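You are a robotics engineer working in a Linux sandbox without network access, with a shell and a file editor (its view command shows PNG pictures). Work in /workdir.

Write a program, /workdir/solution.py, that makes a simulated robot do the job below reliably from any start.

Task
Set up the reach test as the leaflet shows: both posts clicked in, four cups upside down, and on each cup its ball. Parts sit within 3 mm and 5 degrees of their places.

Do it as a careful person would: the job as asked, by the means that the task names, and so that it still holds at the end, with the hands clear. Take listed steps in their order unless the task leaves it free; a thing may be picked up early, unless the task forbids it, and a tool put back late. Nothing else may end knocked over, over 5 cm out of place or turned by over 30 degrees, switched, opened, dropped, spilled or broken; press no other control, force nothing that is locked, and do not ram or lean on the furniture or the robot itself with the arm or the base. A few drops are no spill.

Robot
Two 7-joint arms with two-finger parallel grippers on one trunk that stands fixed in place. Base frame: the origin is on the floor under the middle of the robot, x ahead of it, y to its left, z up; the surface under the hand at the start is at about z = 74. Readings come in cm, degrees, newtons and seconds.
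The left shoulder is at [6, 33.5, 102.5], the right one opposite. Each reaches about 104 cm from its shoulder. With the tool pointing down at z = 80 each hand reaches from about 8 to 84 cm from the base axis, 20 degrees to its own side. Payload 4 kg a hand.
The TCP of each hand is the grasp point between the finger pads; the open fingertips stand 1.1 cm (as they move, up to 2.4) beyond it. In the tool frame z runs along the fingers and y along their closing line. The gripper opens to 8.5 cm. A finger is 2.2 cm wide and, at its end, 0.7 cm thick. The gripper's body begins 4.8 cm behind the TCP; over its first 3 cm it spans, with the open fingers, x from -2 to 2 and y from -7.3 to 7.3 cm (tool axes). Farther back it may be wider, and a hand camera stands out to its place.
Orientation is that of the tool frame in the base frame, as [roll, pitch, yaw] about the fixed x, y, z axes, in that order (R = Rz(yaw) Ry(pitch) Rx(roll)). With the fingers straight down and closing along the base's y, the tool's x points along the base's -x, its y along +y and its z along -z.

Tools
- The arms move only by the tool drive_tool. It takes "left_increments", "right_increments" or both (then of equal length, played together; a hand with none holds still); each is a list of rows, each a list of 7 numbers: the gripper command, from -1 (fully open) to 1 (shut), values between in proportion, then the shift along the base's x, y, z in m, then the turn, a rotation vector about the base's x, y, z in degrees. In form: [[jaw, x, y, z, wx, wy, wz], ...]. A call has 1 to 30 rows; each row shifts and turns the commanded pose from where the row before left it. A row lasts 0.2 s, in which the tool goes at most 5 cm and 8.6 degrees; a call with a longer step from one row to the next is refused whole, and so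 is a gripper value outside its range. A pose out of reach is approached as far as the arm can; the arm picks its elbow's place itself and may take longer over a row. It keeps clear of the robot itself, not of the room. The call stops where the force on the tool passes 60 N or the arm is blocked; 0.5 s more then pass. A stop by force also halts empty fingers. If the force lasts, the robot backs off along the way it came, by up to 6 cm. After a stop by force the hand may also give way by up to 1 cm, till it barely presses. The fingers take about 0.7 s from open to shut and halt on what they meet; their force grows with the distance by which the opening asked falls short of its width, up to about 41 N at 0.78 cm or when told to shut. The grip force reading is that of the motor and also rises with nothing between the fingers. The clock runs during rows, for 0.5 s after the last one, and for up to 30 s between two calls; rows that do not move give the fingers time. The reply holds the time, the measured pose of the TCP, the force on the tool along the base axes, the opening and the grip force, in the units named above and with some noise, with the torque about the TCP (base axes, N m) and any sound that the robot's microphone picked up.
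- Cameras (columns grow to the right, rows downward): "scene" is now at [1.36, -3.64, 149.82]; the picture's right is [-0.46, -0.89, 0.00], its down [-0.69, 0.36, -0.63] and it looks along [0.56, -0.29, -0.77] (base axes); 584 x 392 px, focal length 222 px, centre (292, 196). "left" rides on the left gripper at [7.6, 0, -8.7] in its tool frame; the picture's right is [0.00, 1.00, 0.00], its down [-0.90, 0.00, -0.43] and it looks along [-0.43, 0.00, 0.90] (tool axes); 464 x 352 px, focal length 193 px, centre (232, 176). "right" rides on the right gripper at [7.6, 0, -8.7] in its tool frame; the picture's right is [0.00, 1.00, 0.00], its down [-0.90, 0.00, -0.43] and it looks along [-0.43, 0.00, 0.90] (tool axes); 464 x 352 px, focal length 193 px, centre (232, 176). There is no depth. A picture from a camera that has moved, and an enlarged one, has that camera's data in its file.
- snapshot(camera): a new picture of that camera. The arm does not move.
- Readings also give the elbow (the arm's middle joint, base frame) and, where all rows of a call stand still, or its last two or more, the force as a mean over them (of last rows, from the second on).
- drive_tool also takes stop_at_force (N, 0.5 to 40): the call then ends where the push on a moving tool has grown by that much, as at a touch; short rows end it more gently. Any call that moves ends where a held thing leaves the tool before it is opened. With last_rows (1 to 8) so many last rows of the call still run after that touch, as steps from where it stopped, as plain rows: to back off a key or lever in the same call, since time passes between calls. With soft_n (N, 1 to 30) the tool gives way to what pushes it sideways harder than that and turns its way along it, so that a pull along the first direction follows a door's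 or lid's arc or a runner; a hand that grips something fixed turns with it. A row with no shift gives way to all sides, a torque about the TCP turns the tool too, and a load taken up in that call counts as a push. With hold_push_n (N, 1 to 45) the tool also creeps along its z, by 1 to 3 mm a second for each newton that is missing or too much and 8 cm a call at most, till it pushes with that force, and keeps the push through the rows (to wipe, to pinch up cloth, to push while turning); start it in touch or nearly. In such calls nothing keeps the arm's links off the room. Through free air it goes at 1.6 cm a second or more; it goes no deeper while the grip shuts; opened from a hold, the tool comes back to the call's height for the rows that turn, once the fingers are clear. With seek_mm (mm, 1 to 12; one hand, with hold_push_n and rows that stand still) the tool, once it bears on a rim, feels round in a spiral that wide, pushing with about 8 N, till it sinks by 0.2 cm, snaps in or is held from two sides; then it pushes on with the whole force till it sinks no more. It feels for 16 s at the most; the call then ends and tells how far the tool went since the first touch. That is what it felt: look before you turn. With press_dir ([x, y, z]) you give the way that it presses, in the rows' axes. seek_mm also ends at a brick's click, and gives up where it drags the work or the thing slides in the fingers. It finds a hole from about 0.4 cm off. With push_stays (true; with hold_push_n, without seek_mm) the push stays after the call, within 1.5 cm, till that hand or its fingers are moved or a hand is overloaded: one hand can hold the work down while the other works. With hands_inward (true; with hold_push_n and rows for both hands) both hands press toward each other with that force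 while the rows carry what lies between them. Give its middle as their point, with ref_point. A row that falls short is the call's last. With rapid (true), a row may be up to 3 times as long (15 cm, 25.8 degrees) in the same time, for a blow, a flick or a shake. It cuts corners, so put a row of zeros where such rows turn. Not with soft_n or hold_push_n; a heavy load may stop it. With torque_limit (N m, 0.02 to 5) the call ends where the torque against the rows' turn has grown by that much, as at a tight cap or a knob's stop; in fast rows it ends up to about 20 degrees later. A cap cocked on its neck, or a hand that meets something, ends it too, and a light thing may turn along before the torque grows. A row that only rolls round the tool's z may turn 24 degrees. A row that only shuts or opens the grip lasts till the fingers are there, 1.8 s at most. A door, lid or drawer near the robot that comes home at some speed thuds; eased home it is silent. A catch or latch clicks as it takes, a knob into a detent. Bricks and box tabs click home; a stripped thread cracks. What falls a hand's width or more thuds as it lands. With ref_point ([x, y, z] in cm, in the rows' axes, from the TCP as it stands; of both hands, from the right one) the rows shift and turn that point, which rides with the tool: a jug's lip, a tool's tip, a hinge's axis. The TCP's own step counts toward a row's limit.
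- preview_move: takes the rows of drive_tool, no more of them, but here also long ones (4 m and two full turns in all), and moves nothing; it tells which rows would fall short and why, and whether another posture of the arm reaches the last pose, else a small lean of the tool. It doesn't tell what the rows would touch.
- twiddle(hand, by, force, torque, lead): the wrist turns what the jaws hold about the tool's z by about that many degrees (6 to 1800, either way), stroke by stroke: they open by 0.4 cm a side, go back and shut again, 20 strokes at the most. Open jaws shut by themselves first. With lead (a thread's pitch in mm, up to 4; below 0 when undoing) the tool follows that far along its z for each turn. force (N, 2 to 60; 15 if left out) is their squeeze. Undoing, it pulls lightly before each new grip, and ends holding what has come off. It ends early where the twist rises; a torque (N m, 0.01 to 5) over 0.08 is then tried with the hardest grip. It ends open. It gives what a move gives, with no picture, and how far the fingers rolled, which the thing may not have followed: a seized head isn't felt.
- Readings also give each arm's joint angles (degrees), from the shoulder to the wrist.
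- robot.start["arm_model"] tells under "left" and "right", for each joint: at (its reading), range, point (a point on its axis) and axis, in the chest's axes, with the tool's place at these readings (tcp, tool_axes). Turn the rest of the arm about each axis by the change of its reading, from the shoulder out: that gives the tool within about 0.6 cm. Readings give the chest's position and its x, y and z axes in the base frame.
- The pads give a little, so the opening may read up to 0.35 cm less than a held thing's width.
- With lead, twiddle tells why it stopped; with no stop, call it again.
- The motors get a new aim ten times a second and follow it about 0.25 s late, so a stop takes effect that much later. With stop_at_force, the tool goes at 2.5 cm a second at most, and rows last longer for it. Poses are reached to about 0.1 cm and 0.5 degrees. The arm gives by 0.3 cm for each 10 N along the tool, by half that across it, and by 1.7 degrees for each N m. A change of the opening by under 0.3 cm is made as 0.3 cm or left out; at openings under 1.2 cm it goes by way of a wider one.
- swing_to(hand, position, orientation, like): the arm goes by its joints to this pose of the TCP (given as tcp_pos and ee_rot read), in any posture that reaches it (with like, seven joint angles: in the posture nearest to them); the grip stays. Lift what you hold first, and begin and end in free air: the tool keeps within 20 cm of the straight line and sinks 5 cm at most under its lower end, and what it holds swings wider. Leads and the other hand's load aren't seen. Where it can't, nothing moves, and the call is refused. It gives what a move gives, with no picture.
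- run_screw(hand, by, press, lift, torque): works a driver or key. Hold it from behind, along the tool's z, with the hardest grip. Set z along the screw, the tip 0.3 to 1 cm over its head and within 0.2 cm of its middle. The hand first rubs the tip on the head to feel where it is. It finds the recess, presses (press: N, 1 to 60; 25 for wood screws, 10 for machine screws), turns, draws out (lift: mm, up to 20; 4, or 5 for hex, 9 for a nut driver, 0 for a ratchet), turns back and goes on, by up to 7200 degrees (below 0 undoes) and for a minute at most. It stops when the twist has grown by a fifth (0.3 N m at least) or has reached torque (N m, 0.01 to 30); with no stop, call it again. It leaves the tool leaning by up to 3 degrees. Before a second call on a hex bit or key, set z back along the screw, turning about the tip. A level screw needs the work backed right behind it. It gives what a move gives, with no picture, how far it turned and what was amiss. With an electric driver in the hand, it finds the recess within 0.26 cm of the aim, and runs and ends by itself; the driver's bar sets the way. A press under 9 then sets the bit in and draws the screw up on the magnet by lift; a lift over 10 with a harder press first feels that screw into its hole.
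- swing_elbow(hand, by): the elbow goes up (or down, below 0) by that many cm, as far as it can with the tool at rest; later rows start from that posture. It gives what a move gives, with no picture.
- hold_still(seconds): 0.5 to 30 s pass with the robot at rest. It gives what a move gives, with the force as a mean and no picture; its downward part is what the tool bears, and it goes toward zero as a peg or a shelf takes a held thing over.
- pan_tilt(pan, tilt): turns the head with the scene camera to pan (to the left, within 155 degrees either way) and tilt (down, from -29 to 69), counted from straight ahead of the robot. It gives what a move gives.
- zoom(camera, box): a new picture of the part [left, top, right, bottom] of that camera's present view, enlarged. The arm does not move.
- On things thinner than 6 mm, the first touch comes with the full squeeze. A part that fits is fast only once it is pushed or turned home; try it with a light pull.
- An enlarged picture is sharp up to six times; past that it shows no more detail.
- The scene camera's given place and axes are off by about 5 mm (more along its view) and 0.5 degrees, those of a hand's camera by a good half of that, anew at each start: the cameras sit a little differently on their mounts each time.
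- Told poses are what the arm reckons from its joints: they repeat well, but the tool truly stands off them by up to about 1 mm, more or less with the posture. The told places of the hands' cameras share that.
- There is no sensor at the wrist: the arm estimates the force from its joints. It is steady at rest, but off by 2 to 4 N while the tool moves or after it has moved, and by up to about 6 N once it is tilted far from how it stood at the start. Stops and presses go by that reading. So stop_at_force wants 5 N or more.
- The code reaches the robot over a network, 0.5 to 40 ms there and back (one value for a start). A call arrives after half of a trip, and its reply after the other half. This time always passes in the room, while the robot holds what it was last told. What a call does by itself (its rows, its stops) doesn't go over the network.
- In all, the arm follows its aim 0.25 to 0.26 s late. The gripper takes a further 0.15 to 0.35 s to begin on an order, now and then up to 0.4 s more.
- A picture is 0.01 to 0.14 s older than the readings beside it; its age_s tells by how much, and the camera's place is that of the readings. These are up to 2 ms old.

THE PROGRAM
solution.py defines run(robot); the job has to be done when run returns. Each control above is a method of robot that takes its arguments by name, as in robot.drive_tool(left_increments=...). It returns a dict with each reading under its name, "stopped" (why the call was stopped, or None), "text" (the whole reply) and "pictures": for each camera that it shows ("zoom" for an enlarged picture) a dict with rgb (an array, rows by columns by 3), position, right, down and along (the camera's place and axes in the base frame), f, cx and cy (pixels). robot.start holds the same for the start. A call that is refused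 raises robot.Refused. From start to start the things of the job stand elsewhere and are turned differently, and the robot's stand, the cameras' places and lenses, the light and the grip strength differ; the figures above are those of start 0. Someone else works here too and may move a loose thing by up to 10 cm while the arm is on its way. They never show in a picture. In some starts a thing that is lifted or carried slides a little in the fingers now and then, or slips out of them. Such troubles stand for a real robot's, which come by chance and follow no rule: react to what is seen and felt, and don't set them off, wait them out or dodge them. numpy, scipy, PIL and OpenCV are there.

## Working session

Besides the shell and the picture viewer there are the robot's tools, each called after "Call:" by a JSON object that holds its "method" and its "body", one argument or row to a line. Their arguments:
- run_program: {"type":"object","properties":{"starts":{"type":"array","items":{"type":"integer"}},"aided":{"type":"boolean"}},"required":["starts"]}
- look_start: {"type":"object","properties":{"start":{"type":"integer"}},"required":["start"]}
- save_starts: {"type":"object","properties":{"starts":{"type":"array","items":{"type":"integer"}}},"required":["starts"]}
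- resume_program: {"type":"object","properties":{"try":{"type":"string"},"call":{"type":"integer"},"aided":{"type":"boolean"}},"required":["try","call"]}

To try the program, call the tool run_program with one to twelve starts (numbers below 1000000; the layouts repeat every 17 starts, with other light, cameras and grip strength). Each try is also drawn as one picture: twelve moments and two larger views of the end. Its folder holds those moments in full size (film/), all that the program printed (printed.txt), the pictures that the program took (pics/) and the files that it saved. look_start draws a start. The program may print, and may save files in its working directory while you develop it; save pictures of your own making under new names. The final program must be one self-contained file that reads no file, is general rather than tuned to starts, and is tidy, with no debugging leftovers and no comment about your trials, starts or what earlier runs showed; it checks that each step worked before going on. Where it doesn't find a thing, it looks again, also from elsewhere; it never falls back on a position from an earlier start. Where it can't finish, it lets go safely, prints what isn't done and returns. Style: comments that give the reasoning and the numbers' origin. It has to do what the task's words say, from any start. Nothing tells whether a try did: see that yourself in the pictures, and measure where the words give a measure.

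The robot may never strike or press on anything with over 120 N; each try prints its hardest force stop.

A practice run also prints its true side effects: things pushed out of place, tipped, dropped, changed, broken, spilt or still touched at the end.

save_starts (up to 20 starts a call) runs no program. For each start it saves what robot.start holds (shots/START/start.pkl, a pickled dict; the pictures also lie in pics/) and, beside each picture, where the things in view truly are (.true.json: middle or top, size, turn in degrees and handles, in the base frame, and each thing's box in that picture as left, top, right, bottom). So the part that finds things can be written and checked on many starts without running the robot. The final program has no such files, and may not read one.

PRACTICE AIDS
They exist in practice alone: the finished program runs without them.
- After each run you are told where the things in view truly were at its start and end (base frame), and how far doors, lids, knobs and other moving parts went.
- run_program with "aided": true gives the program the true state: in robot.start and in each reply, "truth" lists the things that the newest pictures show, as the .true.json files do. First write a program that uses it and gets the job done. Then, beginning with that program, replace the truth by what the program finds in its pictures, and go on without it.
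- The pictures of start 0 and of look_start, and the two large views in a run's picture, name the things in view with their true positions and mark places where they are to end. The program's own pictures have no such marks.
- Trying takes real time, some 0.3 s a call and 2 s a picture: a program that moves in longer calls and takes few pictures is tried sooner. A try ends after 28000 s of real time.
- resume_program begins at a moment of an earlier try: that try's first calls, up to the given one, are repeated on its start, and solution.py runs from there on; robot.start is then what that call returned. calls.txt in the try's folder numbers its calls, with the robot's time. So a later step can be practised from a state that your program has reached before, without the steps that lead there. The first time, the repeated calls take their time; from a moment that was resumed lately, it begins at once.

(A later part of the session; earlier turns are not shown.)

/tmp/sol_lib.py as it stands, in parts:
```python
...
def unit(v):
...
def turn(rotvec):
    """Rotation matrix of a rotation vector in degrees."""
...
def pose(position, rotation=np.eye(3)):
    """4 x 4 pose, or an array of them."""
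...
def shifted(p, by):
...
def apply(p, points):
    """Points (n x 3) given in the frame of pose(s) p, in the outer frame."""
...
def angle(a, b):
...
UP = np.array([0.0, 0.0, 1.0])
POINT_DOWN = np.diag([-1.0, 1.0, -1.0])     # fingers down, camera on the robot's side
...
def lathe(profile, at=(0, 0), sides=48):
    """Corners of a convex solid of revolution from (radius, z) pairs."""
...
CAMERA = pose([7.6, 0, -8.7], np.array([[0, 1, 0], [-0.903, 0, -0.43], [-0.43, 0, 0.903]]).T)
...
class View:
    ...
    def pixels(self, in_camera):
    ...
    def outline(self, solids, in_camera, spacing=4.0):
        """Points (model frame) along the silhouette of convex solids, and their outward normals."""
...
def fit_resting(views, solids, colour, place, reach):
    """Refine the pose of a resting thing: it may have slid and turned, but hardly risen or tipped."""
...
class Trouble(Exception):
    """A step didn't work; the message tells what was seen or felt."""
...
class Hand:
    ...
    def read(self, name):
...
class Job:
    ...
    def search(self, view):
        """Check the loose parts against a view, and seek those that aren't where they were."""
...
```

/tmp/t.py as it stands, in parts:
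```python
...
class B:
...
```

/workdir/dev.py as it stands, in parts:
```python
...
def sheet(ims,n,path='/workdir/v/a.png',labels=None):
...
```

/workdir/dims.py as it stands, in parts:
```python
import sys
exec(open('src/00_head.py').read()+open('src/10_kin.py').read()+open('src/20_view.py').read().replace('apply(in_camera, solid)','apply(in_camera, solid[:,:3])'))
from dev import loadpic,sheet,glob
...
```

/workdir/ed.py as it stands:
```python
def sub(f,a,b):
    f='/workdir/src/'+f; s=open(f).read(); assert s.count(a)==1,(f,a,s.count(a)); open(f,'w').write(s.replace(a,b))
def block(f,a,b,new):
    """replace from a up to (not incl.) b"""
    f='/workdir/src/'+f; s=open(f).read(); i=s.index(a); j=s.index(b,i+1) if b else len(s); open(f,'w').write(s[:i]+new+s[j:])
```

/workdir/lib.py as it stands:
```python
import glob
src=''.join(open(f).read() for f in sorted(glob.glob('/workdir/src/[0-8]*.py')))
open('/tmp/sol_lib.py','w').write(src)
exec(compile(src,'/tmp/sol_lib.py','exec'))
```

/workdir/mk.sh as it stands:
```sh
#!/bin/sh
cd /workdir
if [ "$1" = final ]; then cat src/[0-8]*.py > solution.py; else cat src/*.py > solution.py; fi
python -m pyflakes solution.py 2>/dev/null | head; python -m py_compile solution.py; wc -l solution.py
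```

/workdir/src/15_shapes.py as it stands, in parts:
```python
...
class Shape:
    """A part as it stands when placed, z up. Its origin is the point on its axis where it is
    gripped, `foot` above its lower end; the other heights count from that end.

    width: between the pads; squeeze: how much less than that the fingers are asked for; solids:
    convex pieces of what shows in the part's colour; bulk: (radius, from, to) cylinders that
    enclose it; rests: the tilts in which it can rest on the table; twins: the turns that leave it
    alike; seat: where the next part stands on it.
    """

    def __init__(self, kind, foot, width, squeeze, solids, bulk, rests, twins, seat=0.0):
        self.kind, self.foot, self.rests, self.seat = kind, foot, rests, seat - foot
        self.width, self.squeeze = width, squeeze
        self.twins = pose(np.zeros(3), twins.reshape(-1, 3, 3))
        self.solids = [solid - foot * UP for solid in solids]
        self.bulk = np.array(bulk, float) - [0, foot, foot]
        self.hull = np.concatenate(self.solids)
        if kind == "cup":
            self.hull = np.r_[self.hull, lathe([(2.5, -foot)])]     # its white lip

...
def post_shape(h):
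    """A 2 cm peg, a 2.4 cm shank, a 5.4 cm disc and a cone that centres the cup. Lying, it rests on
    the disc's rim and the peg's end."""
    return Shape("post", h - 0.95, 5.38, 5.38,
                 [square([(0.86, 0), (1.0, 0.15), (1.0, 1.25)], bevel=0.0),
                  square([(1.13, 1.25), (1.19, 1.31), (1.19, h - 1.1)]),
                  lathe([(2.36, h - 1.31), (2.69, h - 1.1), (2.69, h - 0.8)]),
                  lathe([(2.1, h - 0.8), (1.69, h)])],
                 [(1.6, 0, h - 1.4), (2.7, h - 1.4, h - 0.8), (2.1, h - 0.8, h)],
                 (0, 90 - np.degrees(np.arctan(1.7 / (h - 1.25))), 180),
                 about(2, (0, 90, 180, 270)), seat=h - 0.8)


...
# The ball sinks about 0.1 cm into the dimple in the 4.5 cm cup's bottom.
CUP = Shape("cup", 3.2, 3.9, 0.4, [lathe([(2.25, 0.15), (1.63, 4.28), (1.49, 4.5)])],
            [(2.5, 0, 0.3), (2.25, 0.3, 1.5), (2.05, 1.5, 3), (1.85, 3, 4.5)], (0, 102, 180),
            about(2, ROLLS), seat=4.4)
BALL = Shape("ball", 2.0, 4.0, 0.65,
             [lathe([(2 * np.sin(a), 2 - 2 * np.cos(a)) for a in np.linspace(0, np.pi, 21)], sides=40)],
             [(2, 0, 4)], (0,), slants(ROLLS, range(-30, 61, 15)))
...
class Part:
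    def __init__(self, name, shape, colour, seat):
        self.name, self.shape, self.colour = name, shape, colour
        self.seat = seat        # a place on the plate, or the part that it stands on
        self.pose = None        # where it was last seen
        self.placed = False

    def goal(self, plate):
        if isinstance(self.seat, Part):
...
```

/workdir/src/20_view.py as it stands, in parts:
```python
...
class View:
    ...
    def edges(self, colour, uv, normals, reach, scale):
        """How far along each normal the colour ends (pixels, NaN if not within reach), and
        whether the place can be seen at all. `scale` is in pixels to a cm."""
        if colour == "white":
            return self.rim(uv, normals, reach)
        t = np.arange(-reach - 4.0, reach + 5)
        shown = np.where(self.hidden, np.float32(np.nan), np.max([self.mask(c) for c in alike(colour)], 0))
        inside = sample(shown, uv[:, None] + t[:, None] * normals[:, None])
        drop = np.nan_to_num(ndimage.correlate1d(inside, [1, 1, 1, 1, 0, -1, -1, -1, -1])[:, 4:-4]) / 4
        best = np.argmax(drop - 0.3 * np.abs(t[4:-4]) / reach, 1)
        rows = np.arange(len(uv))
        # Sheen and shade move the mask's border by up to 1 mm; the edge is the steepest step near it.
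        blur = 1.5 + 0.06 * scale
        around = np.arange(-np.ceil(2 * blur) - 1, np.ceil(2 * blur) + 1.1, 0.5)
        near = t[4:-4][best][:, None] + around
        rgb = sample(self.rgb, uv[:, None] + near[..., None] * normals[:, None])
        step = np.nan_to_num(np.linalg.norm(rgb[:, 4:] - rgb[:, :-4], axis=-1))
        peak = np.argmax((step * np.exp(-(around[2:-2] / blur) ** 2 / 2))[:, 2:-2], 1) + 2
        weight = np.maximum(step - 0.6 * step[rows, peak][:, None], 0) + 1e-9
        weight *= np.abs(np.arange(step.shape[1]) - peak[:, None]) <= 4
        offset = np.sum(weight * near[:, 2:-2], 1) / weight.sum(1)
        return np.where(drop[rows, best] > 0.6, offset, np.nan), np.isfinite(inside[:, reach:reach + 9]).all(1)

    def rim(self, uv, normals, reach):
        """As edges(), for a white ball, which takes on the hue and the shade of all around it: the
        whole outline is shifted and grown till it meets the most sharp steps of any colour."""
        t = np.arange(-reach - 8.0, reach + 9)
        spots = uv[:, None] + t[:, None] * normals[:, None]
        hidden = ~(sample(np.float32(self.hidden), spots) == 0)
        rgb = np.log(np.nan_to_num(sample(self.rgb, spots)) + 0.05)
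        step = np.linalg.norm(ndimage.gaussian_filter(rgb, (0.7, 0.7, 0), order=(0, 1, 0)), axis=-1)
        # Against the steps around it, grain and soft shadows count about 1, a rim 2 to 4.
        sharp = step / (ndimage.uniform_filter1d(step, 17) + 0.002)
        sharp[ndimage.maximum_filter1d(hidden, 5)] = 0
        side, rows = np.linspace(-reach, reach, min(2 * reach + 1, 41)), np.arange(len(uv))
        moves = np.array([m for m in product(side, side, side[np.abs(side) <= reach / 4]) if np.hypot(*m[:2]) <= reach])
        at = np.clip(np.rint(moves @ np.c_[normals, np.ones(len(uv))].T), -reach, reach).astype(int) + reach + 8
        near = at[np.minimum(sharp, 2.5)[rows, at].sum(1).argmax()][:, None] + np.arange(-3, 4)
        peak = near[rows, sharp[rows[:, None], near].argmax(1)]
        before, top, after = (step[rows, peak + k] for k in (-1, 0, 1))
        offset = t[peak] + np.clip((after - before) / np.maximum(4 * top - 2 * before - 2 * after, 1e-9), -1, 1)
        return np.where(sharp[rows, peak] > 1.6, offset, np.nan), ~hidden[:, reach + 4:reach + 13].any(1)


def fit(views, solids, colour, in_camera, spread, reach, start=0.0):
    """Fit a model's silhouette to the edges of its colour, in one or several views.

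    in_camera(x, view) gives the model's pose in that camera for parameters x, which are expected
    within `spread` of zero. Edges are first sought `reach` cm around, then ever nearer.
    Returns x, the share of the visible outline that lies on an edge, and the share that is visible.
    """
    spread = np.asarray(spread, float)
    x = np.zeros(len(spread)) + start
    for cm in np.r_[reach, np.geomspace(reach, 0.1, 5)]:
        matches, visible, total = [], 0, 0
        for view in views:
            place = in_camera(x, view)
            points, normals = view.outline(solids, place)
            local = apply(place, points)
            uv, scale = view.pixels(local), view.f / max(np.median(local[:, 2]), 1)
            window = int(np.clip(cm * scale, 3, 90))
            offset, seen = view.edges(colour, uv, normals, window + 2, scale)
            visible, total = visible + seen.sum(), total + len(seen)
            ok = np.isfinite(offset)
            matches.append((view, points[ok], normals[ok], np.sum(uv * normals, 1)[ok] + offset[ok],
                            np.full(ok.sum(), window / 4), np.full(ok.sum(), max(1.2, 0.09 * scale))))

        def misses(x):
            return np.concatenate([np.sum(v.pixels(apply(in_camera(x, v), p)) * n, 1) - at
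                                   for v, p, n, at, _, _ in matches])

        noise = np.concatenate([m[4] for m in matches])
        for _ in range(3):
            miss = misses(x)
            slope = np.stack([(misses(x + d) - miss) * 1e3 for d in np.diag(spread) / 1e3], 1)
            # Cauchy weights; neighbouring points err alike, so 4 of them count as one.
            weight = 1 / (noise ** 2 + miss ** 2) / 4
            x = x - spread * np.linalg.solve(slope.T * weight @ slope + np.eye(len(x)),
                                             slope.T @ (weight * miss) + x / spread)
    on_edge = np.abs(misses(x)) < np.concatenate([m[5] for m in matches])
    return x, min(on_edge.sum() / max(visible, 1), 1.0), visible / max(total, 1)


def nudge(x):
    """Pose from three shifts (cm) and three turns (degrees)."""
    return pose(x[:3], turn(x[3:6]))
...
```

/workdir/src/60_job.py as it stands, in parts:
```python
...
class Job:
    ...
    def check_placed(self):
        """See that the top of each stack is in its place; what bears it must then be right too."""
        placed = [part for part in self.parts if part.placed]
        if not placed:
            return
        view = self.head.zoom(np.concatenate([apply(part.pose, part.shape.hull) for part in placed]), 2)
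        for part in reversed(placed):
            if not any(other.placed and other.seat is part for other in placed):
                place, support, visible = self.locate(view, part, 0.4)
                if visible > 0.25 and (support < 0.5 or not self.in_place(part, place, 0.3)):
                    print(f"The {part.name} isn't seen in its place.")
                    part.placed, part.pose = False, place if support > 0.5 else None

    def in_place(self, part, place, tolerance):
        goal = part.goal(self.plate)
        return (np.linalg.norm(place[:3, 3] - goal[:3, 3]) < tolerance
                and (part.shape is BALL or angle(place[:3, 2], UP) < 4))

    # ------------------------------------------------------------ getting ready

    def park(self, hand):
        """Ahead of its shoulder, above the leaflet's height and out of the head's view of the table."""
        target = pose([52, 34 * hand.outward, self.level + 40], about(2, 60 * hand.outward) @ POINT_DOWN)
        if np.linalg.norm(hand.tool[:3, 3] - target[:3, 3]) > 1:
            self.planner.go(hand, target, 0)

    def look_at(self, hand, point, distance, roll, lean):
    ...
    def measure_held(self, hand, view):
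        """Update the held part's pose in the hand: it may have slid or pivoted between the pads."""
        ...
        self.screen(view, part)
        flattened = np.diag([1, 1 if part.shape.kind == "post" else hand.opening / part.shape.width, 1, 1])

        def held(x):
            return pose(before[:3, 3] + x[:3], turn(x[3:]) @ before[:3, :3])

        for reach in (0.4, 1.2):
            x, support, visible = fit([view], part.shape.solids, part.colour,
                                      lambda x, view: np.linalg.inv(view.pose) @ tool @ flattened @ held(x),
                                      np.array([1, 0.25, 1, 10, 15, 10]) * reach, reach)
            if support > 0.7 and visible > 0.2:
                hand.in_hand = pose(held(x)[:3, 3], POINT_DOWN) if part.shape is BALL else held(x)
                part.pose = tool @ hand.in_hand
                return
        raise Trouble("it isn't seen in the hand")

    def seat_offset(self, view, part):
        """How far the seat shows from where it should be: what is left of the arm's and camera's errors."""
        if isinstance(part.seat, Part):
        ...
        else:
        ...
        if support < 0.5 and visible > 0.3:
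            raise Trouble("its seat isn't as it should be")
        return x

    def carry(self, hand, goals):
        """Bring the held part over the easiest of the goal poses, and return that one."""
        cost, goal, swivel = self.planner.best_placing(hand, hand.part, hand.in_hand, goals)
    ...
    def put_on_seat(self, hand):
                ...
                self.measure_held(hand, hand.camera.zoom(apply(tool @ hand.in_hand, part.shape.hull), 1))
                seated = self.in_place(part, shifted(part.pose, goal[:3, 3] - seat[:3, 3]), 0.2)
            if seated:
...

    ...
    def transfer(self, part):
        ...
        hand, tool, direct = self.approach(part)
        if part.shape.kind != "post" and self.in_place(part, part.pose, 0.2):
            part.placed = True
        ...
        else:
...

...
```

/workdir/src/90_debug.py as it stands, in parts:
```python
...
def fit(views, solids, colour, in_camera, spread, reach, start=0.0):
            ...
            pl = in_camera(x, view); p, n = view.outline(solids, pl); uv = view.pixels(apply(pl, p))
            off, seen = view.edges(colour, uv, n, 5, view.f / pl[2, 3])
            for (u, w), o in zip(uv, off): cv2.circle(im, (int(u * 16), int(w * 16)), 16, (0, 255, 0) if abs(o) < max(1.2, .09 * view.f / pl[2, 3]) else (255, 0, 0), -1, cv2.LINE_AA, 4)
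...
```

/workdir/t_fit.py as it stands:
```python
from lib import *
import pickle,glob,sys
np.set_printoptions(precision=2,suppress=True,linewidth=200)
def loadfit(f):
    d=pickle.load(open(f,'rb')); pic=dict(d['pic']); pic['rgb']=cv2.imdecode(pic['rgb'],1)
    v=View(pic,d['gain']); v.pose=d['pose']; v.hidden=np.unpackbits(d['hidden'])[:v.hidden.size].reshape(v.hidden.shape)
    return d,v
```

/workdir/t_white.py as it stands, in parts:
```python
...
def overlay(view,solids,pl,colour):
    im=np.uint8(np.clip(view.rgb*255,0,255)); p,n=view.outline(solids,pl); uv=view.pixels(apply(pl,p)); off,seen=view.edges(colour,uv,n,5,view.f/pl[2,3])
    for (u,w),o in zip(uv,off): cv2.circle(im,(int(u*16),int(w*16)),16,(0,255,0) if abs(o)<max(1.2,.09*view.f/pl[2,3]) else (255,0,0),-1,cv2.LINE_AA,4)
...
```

Call:
{"method": "resume_program", "body": {
  "try": "023_start2",
  "call": 249,
  "aided": true
}}

```text
start 2: the program ran to its end; ended at 467 s after 14 calls; force stops 0; side effects: wt cup mid is still touched; picture: runs/024_start2/film.png
truly, at the start (base frame, cm): target cup middle [36.9, -0.8, 76.2], turned 86.0 degrees; target ball middle [70.0, -32.4, 76.0], turned 178.0 degrees; target cup middle [64.3, 15.1, 76.2], turned 108.0 degrees; target ball middle [50.1, -41.0, 76.0], turned 65.0 degrees; target cup middle [59.5, 4.8, 76.2], turned 94.0 degrees; target ball middle [61.5, -45.3, 76.0], turned -167.0 degrees; target cup middle [52.3, 10.9, 76.2], turned 88.0 degrees; target ball middle [43.1, -37.2, 76.0], turned -76.0 degrees; short post middle [69.3, -0.7, 76.6], turned -74.0 degrees; tall post middle [40.4, -11.7, 75.9], turned -29.0 degrees; ball holder middle [50.6, -26.2, 74.5], turned -93.0 degrees; gripper finger middle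 [49.1, 29.0, 75.8], turned -90.0 degrees; gripper finger middle [53.9, 29.0, 75.8], turned -90.0 degrees; finger stand middle [51.5, 29.5, 74.7], turned -90.0 degrees; joint pin middle [48.9, 38.5, 74.8], turned -90.0 degrees; joint pin middle [48.9, 43.5, 74.8], turned -90.0 degrees
truly, at the end (base frame, cm): 
[[ -0.81   0.23   0.55  52.08]
 [  0.21   0.97  -0.1  -13.55]
 [ -0.55   0.03  -0.83  83.05]
 [  0.     0.     0.     1.  ]] 3.65 6.1
[ 52.11 -13.49  82.52] [-1.7  4.3  2.5] 3.65
[ 52.07 -13.52  82.02] [0.1 2.  3.7] 3.65
[ 52.11 -13.51  81.49] [-2.4  2.6  3.4] 3.65
[ 52.16 -13.48  80.98] [-1.   1.5  1.3] 3.65
[ 52.07 -13.5   80.42] [0.  2.  3.3] 3.65
[ 52.09 -13.49  80.09] [-1.1  2.   5.6] 3.65
[ 52.05 -13.48  79.91] [-2.9  3.6  9.1] 3.65
[238 466s] placed 5
```

```bash
cd /workdir; grep -v '^\s*$' runs/024_start2/printed.txt | cut -c1-200 | head -40
```

```text
[[ -0.81   0.23   0.55  52.08]
 [  0.21   0.97  -0.1  -13.55]
 [ -0.55   0.03  -0.83  83.05]
 [  0.     0.     0.     1.  ]] 3.65 6.1
[ 52.11 -13.49  82.52] [-1.7  4.3  2.5] 3.65
[ 52.07 -13.52  82.02] [0.1 2.  3.7] 3.65
[ 52.11 -13.51  81.49] [-2.4  2.6  3.4] 3.65
[ 52.16 -13.48  80.98] [-1.   1.5  1.3] 3.65
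[ 52.07 -13.5   80.42] [0.  2.  3.3] 3.65
[ 52.09 -13.49  80.09] [-1.1  2.   5.6] 3.65
[ 52.05 -13.48  79.91] [-2.9  3.6  9.1] 3.65
[238 466s] placed 5
```

```bash
cd /workdir; cp -r src /tmp/src_v1; python - <<'E'
from ed import *
sub('20_view.py','''        if colour == "white":
            return self.rim(uv, normals, reach)
''','')
sub('20_view.py','''        """As edges(), for a white ball, which takes on the hue and the shade of all around it: the
        whole outline is shifted and grown till it meets the most sharp steps of any colour."""''','''        """As edges(), but blind to colour: the whole outline is shifted and grown till it meets the
        most sharp steps."""''')
sub('20_view.py','''    x = np.zeros(len(spread)) + start
    for cm in np.r_[reach, np.geomspace(reach, 0.1, 5)]:
''','''    x = np.zeros(len(spread)) + start
    # The white ball takes on the hue and shade of all around it, so it has no colour to go by.
    # Sheen hides the colour at the rims of cups and balls; only the blue parts are matt.
    rounds = [(cm, colour != "white") for cm in (reach, *np.geomspace(reach, 0.1, 5))]
    if colour not in ("blue", "white"):
        rounds += [(0.15, False), (0.1, False)]
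    for cm, by_colour in rounds:
''')
sub('20_view.py','''            offset, seen = view.edges(colour, uv, normals, window + 2, scale)
''','''            offset, seen = (view.edges(colour, uv, normals, window + 2, scale) if by_colour
                            else view.rim(uv, normals, window))
''')
sub('20_view.py','''    on_edge = np.abs(misses(x)) < np.concatenate([m[5] for m in matches])
    return x, min(on_edge.sum() / max(visible, 1), 1.0), visible / max(total, 1)
''','''        on_edge = np.abs(misses(x)) < np.concatenate([m[5] for m in matches])
        support = min(on_edge.sum() / max(visible, 1), 1.0)
        if by_colour and cm < 0.11 and support < 0.3:
            break       # it isn't there, and chance edges mustn't make it seem so
    return x, support, visible / max(total, 1)
''')
E
cat > t_all.py <<'E'
from t_held import *
from collections import defaultdict
from multiprocessing import Pool
def one(a):
    run,n,who,name,l,first=a; d,v=loadfit(f'{run}/f{n:03d}.pkl'); old=float(re.search(r'sup=(\S+)',l)[1]); col=d['colour']
    kind={1:'cup',2:'ball'}.get(1 if len(d['solids'][0])==144 else 2 if len(d['solids'][0])==840 else 0)
    if kind is None: return None
    if who=='measure_held':
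        x,s,vis,k0,P=go2(d,v,col,{'cup':.975,'ball':.9}[kind])
    else:
        P0=v.pose@d['first']; P,s,vis=fit_resting([v],d['solids'],col,P0,.5); x=np.r_[(P-P0)[:3,3],0,0,0,0]; P=np.linalg.inv(v.pose)@P
    return run,n,who,kind,col,old,s,x,first,P
def go2(d,v,colour,k,reach=.4):
    F=d['first']; U,S,Vt=np.linalg.svd(F[:3,:3]); y=U[:,2]; B=pose(F[:3,3],U@Vt); T=CAMERA[:3,:3].T
    if S[2]>.999: y=T[:,1]
    def cam(x):
        P=pose(B[:3,3]+T@x[:3], T@turn(x[3:6])@T.T@B[:3,:3]); P[:3,:3]=(np.eye(3)+(k+x[6]-1)*np.outer(y,y))@P[:3,:3]; return P
    x,s,vis=fit([v],d['solids'],colour,lambda x,view:cam(x),np.r_[np.array([1,.25,1,10,15,10])*reach,.02],reach)
    return x,s,vis,S[2],cam(x)
if __name__=='__main__':
    A=[]
    for run in sorted(glob.glob('runs/'+sys.argv[1])):
        prev=None; cnt=defaultdict(int)
        for l in open(run+'/printed.txt'):
            m=re.search(r'fit#(\d+) (\w+) (\w+)',l)
            if not m or m[2] in('calibrate','search'): continue
            cnt[m[2],m[3]]+=1
            if cnt[m[2],m[3]]<=(2 if m[2]=='check_placed' else 8): A.append((run,int(m[1]),m[2],m[3],l,prev=='pick'))
            prev=m[2]
    R=[r for r in Pool(8).map(one,A) if r]; G=defaultdict(list); pickle.dump(R,open('/tmp/R.pkl','wb'))
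    for r in R: G[r[3],r[2],r[4]].append(r)
    for k in sorted(G):
        g=G[k]; print(*k,len(g),'old',np.percentile([r[5] for r in g],[0,50]),'new',np.percentile([r[6] for r in g],[0,50]),'worst',min(g,key=lambda r:r[6])[0][-1:],min(g,key=lambda r:r[6])[1])
    for kind in('cup','ball'):
      for first in (True,False):
        X=np.array([r[7] for r in R if r[2]=='measure_held' and r[3]==kind and r[8]==first]); print(kind,first,len(X),'median',np.round(np.median(X,0),3),'mad',np.round(1.5*np.median(abs(X-np.median(X,0)),0),3))
E
nproc; OMP_NUM_THREADS=1 python t_all.py '023*'
```

```text
2
ball approach blue 6 old [0.98 1.  ] new [0.99 1.  ] worst 5 55
ball approach pink 8 old [0.99 1.  ] new [0.99 1.  ] worst 4 99
ball approach white 48 old [0.34 0.66] new [0.86 1.  ] worst 3 83
ball check_placed pink 12 old [0.88 0.94] new [0.86 0.93] worst 3 68
ball measure_held blue 12 old [0.97 1.  ] new [0.97 1.  ] worst 1 58
ball measure_held pink 13 old [0.84 0.88] new [0.98 1.  ] worst 3 67
ball measure_held white 2 old [0.51 0.52] new [1. 1.] worst 4 122
ball pick blue 6 old [0.99 1.  ] new [0.99 1.  ] worst 3 55
ball pick pink 8 old [0.9  0.98] new [0.93 1.  ] worst 2 98
ball pick white 33 old [0.   0.22] new [0.85 0.97] worst 4 153
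cup approach black 11 old [0.   0.86] new [0.   0.95] worst 6 50
cup approach purple 7 old [0.87 0.96] new [0.92 0.93] worst 4 73
cup approach red 6 old [0.91 0.92] new [0.86 0.91] worst 4 65
cup approach yellow 7 old [0.94 0.98] new [0.86 0.91] worst 4 19
cup check_placed black 12 old [0.76 0.83] new [0.85 0.91] worst 5 44
cup check_placed purple 12 old [0.89 0.93] new [0.81 0.86] worst 4 88
cup check_placed red 12 old [0.9  0.94] new [0.83 0.91] worst 5 43
cup check_placed yellow 12 old [0.94 0.96] new [0.63 0.83] worst 6 40
cup measure_held black 28 old [0.52 0.79] new [0.84 0.98] worst 4 36
cup measure_held purple 18 old [0.81 0.9 ] new [0.85 0.94] worst 2 69
cup measure_held red 14 old [0.86 0.92] new [0.88 0.96] worst 5 42
cup measure_held yellow 19 old [0.63 0.89] new [0.82 0.92] worst 2 22
cup pick black 10 old [0.77 0.81] new [0.85 0.93] worst 6 52
cup pick purple 7 old [0.73 0.92] new [0.84 0.91] worst 5 47
cup pick red 6 old [0.92 0.94] new [0.84 0.87] worst 2 55
cup pick yellow 7 old [0.85 0.94] new [0.82 0.9 ] worst 3 21
cup seat_offset black 7 old [0.47 0.66] new [0.78 0.88] worst 4 94
cup seat_offset yellow 6 old [0.77 0.92] new [0.57 0.64] worst 5 58
cup True 28 median [-0.05  0.    0.1  -0.    1.15  0.02 -0.01] mad [0.07 0.14 0.06 0.45 1.68 0.58 0.01]
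cup False 51 median [-0.04 -0.01  0.06 -0.24 -0.1  -0.22 -0.  ] mad [0.05 0.03 0.1  0.63 2.01 0.48 0.01]
ball True 14 median [-0.04 -0.01  0.09  0.1   0.4   0.    0.  ] mad [0.06 0.09 0.04 0.29 0.22 0.49 0.  ]
ball False 13 median [ 0.    0.01 -0.02  0.06  0.63 -0.12 -0.  ] mad [0.03 0.02 0.04 0.19 0.32 0.13 0.01]
```

```bash
cd /workdir; python - <<'E'
from ed import *
sub('90_debug.py',"off, seen = view.edges(colour, uv, n, 5, view.f / pl[2, 3])","off, seen = view.edges(colour, uv, n, 5, view.f / pl[2, 3]) if colour == 'blue' else view.rim(uv, n, 3)")
s=open('t_white.py').read().replace("off,seen=view.edges(colour,uv,n,5,view.f/pl[2,3])","off,seen=view.rim(uv,n,3)"); open('t_white.py','w').write(s)
E
cat > t_show.py <<'E'
from t_held import *
R=pickle.load(open('/tmp/R.pkl','rb')); ims=[];labs=[]
for a in sys.argv[1:]:
    s,n=a.split(':'); r=next(r for r in R if r[0].endswith('start'+s) and r[1]==int(n)); d,v=loadfit(f'{r[0]}/f{r[1]:03d}.pkl')
    im=overlay(v,d['solids'],r[9],'white'); ims.append(cv2.resize(im,(464,352)) if im.shape[1]!=464 else im); labs.append(f'{a} {r[6]:.2f}')
sheet(ims,4,labels=labs)
E
python t_show.py 5:58 6:40 6:50 4:94 4:36 2:22 3:21 2:55
```

```text
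(no output)
```

View /workdir/v/a.png

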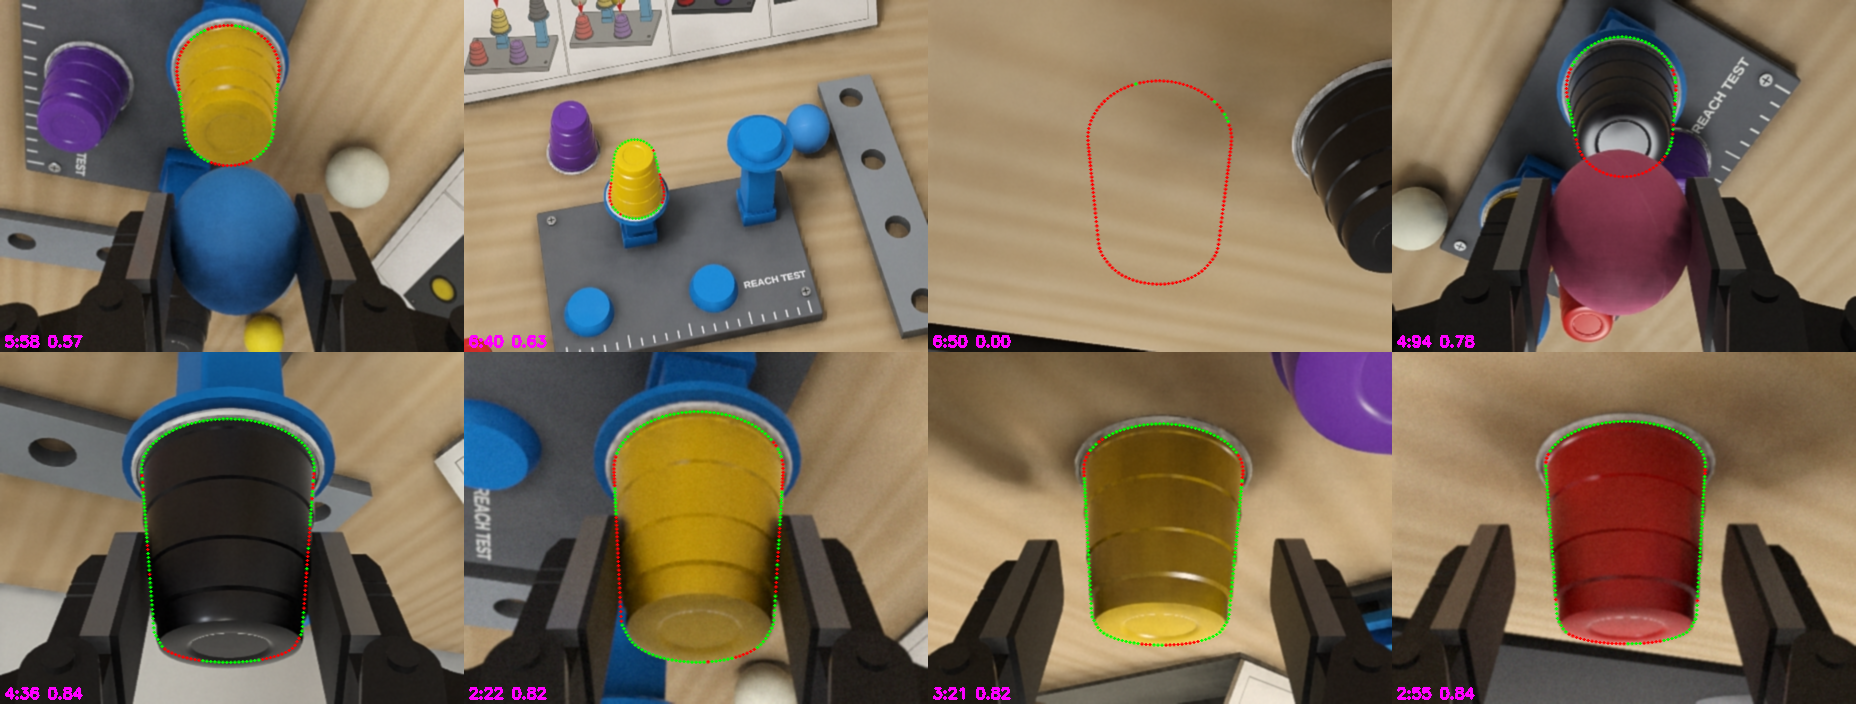

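```bash
cd /workdir; cat > t_prof.py <<'E'
from t_held import *
from scipy.optimize import least_squares
from scipy.sparse import lil_matrix
R=pickle.load(open('/tmp/R.pkl','rb')); D=[]
R=[r for r in R if r[3]=='cup' and r[2] in('pick','approach','measure_held') and r[6]>.8]
R=[r for i,r in enumerate(R) if r[2]!='measure_held' or i%2==0]
lev={}
for r in R:
    if r[0] not in lev: lev[r[0]]=float(re.search(r'calibrate plate \[(.*?)\]',open(r[0]+'/printed.txt').read())[1].split()[2])-1.2
    d,v=loadfit(f'{r[0]}/f{r[1]:03d}.pkl'); P=r[9]
    if r[2]!='measure_held':
        W=v.pose@P
        if W[2,3]>78: continue
        W=pose([*W[:2,3],lev[r[0]]+3.2]); 
    p,n=v.outline(d['solids'],P,8); uv=v.pixels(apply(P,p)); off,seen=v.rim(uv,n,4); ok=np.isfinite(off)&seen
    pts=(uv+off[:,None]*n)[ok]
    D.append((v.f,v.centre,pts,np.linalg.inv(v.pose)@W if r[2]!='measure_held' else P,r[2]=='measure_held',v.pose[:3,:3].T))
def solid(q): return lathe([(q[0],q[1]),(q[2],1.5),(q[3],3.0),(q[4],q[5]),(q[6],q[7])],sides=96)-3.2*UP
def res1(S,d,x):
    f,c,pts,P,held,Rw=d
    if held: Q=pose(P[:3,3]+x[:3],turn(10*x[3:6])@P[:3,:3]); Q[:3,:3]=np.diag([1+x[6]*.1,1,1])@Q[:3,:3]; pr=x*[.3,.3,.3,.3,.3,.3,1]
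    else: Q=pose(P[:3,3]+Rw@x[:3],P[:3,:3]); pr=x*[.1,.1,2,1,1,1,1]
    L=apply(Q,S); uv=c+f*L[:,:2]/L[:,2:]; h=uv[cv2.convexHull(np.float32(uv),returnPoints=False)[:,0]]; o=unit((np.roll(h,-1,0)-h)[:,::-1]*[1,-1])
    return np.r_[((pts@o.T-(h*o).sum(1)).max(1))*Q[2,3]/f,pr*.3]
def res(z):
    S=solid(z[:8]); return np.concatenate([res1(S,d,z[8+7*i:15+7*i]) for i,d in enumerate(D)])
z=np.r_[2.25,.15,2.05,1.83,1.63,4.28,1.49,4.5,np.zeros(7*len(D))]
J=lil_matrix((len(res(z)),len(z))); J[:,:8]=1; a=0
for i,d in enumerate(D): J[a:a+len(d[2])+7,8+7*i:15+7*i]=1; a+=len(d[2])+7
print(len(D),np.median(abs(res(z))))
o=least_squares(res,z,jac_sparsity=J,loss='cauchy',f_scale=.03,diff_step=None,max_nfev=25,x_scale=.1)
print(np.round(o.x[:8],3),np.median(abs(o.fun)))
X=o.x[8:].reshape(-1,7); H=np.array([d[4] for d in D]); print(np.median(X[H],0),np.median(X[~H],0))
E
time python t_prof.py
```

```text
100 0.02525715494927458
[2.23 0.08 2.07 1.82 1.57 4.27 1.48 4.45] 0.009872345901597253
[-0.    0.04 -0.01 -0.   -0.    0.    0.  ] [ 0.    0.   -0.02  0.    0.    0.    0.  ]
real	0m5.095s
user	0m5.245s
sys	0m0.060s
```

```bash
cd /workdir; python - <<'E'
from ed import *
sub('15_shapes.py','''CUP = Shape("cup", 3.2, 3.9, 0.4, [lathe([(2.25, 0.15), (1.63, 4.28), (1.49, 4.5)])],
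''','''CUP = Shape("cup", 3.2, 3.9, 0.4,
            [lathe([(2.23, 0.08), (2.07, 1.5), (1.82, 3.0), (1.57, 4.27), (1.48, 4.45), (1.3, 4.5)])],
''')
s=open('t_fit.py').read().replace("    return d,v","    if len(d['solids'][0])in(144,288): d['solids']=CUP.solids\n    return d,v"); open('t_fit.py','w').write(s)
s=open('t_all.py').read().replace("==144","==288"); open('t_all.py','w').write(s)
E
OMP_NUM_THREADS=1 python t_all.py '023*' | grep ^cup
```

```text
cup approach black 11 old [0.   0.86] new [0.   0.95] worst 6 50
cup approach purple 7 old [0.87 0.96] new [0.93 0.94] worst 4 73
cup approach red 6 old [0.91 0.92] new [0.87 0.91] worst 4 65
cup approach yellow 7 old [0.94 0.98] new [0.89 0.89] worst 1 23
cup check_placed black 12 old [0.76 0.83] new [0.85 0.91] worst 5 34
cup check_placed purple 12 old [0.89 0.93] new [0.85 0.9 ] worst 4 88
cup check_placed red 12 old [0.9  0.94] new [0.88 0.92] worst 5 52
cup check_placed yellow 12 old [0.94 0.96] new [0.68 0.81] worst 6 26
cup measure_held black 28 old [0.52 0.79] new [0.87 0.99] worst 2 42
cup measure_held purple 18 old [0.81 0.9 ] new [0.86 0.95] worst 2 69
cup measure_held red 14 old [0.86 0.92] new [0.88 0.97] worst 4 69
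cup measure_held yellow 19 old [0.63 0.89] new [0.77 0.93] worst 2 27
cup pick black 10 old [0.77 0.81] new [0.87 0.95] worst 6 52
cup pick purple 7 old [0.73 0.92] new [0.87 0.92] worst 5 47
cup pick red 6 old [0.92 0.94] new [0.82 0.86] worst 2 55
cup pick yellow 7 old [0.85 0.94] new [0.83 0.91] worst 3 21
cup seat_offset black 7 old [0.47 0.66] new [0.72 0.9 ] worst 4 94
cup seat_offset yellow 6 old [0.77 0.92] new [0.59 0.69] worst 5 58
cup True 28 median [-0.07  0.    0.03 -0.05  0.88 -0.14 -0.  ] mad [0.08 0.14 0.06 0.38 0.82 0.52 0.01]
cup False 51 median [-0.06 -0.   -0.02 -0.07  0.31  0.05 -0.01] mad [0.06 0.02 0.11 0.64 1.99 0.61 0.01]
```

```bash
cd /workdir; python - <<'E'
from ed import *
block('15_shapes.py','    width: between the pads;','        self.twins = pose','''    grip: its width between the pads, how much less the fingers are asked for, and the share of its
    width by which it then flattens; solids: convex pieces of what shows in the part's colour; bulk:
    (radius, from, to) cylinders that enclose it; rests: the tilts in which it can rest on the
    table; twins: the turns that leave it alike; seat: where the next part stands on it.
    """

    def __init__(self, kind, foot, grip, solids, bulk, rests, twins, seat=0.0):
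        self.kind, self.foot, self.rests, self.seat = kind, foot, rests, seat - foot
        self.width, self.squeeze, self.give = grip
''')
sub('15_shapes.py','h - 0.95, 5.38, 5.38,','h - 0.95, (5.38, 5.38, 0),')
sub('15_shapes.py','3.2, 3.9, 0.4,','3.2, (3.9, 0.4, 0.025),')
sub('15_shapes.py','2.0, 4.0, 0.65,','2.0, (4.0, 0.65, 0.1),')
sub('15_shapes.py','''        self.placed = False
''','''        self.placed = False
        self.redone = 0         # how often it was found out of its place
''')
block('60_job.py','        flattened = np.diag','        raise Trouble("it isn\'t seen in the hand")','''
        def held(x):
            return pose(before[:3, 3] + x[:3], turn(x[3:6]) @ before[:3, :3])

        def in_camera(x, view):
            return np.linalg.inv(view.pose) @ tool @ np.diag([1, 1 - part.shape.give * (1 + x[6]), 1, 1]) @ held(x)

        for reach in (0.4, 1.2):
            x, support, visible = fit([view], part.shape.solids, part.colour, in_camera,
                                      np.r_[np.array([1, 0.25, 1, 10, 15, 10]) * reach, 0.5], reach)
            if support > 0.7 and visible > 0.2:
                hand.in_hand = pose(held(x)[:3, 3], POINT_DOWN) if part.shape is BALL else held(x)
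                part.pose = tool @ hand.in_hand
                return
''')
block('20_view.py','        on_edge = np.abs(misses(x))','    return x, support,','''        if cm < 0.11:
            on_edge = np.abs(misses(x)) < np.concatenate([m[5] for m in matches])
            support = max(support, min(on_edge.sum() / max(visible, 1), 1.0))
            if support < 0.3:
                break       # it isn't there, and chance edges mustn't make it seem so
''')
sub('20_view.py','    x = np.zeros(len(spread)) + start\n','    x, support = np.zeros(len(spread)) + start, 0.0\n')
sub('20_view.py','''(reach, *np.geomspace(reach, 0.1, 5))]''','''(reach, *np.geomspace(reach, 0.1, 5))]''')
block('60_job.py','                if visible > 0.25 and (support < 0.5','    # ------------------------------------------------------------ getting ready','''                # This view is good to 0.07 cm. Aim well inside the task's 3 mm, but not for ever.
                tolerance = 0.3 if part.shape.kind == "post" else min(0.19 + 0.04 * part.redone, 0.3)
                if visible > 0.25:
                    part.pose = place if support > 0.5 else None
                    if part.pose is None or not self.in_place(part, place, tolerance):
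                        print(f"The {part.name} isn't seen in its place.")
                        part.placed, part.redone = False, part.redone + 1

    def in_place(self, part, place, tolerance, tilt=4):
        goal = part.goal(self.plate)
        return (np.linalg.norm(place[:3, 3] - goal[:3, 3]) < tolerance
                and (part.shape is BALL or angle(place[:3, 2], UP) < tilt))

''')
sub('60_job.py','''                seated = self.in_place(part, shifted(part.pose, goal[:3, 3] - seat[:3, 3]), 0.2)''','''                # Caught on the seat's top it would be 0.7 cm too high, or tilted by 9 degrees.
                seated = self.in_place(part, shifted(part.pose, goal[:3, 3] - seat[:3, 3]), 0.3, 6)''')
sub('60_job.py','self.in_place(part, part.pose, 0.2):','self.in_place(part, part.pose, 0.12):')
sub('60_job.py','''            raise Trouble("its seat isn't as it should be")
        return x
''','''            raise Trouble("its seat isn't as it should be")
        if isinstance(part.seat, Part):     # go halfway to where the head saw the bearing part stand
            x[:2] += (place - part.seat.goal(self.plate))[:2, 3] / 2
        return x
''')
sub('60_job.py','''"""How far the seat shows from where it should be: what is left of the arm's and camera's errors."""''','''"""How far to aim off: what is left of the arm's and camera's errors shows in the seat's place."""''')
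E
./mk.sh
```

```text
1510 solution.py
```

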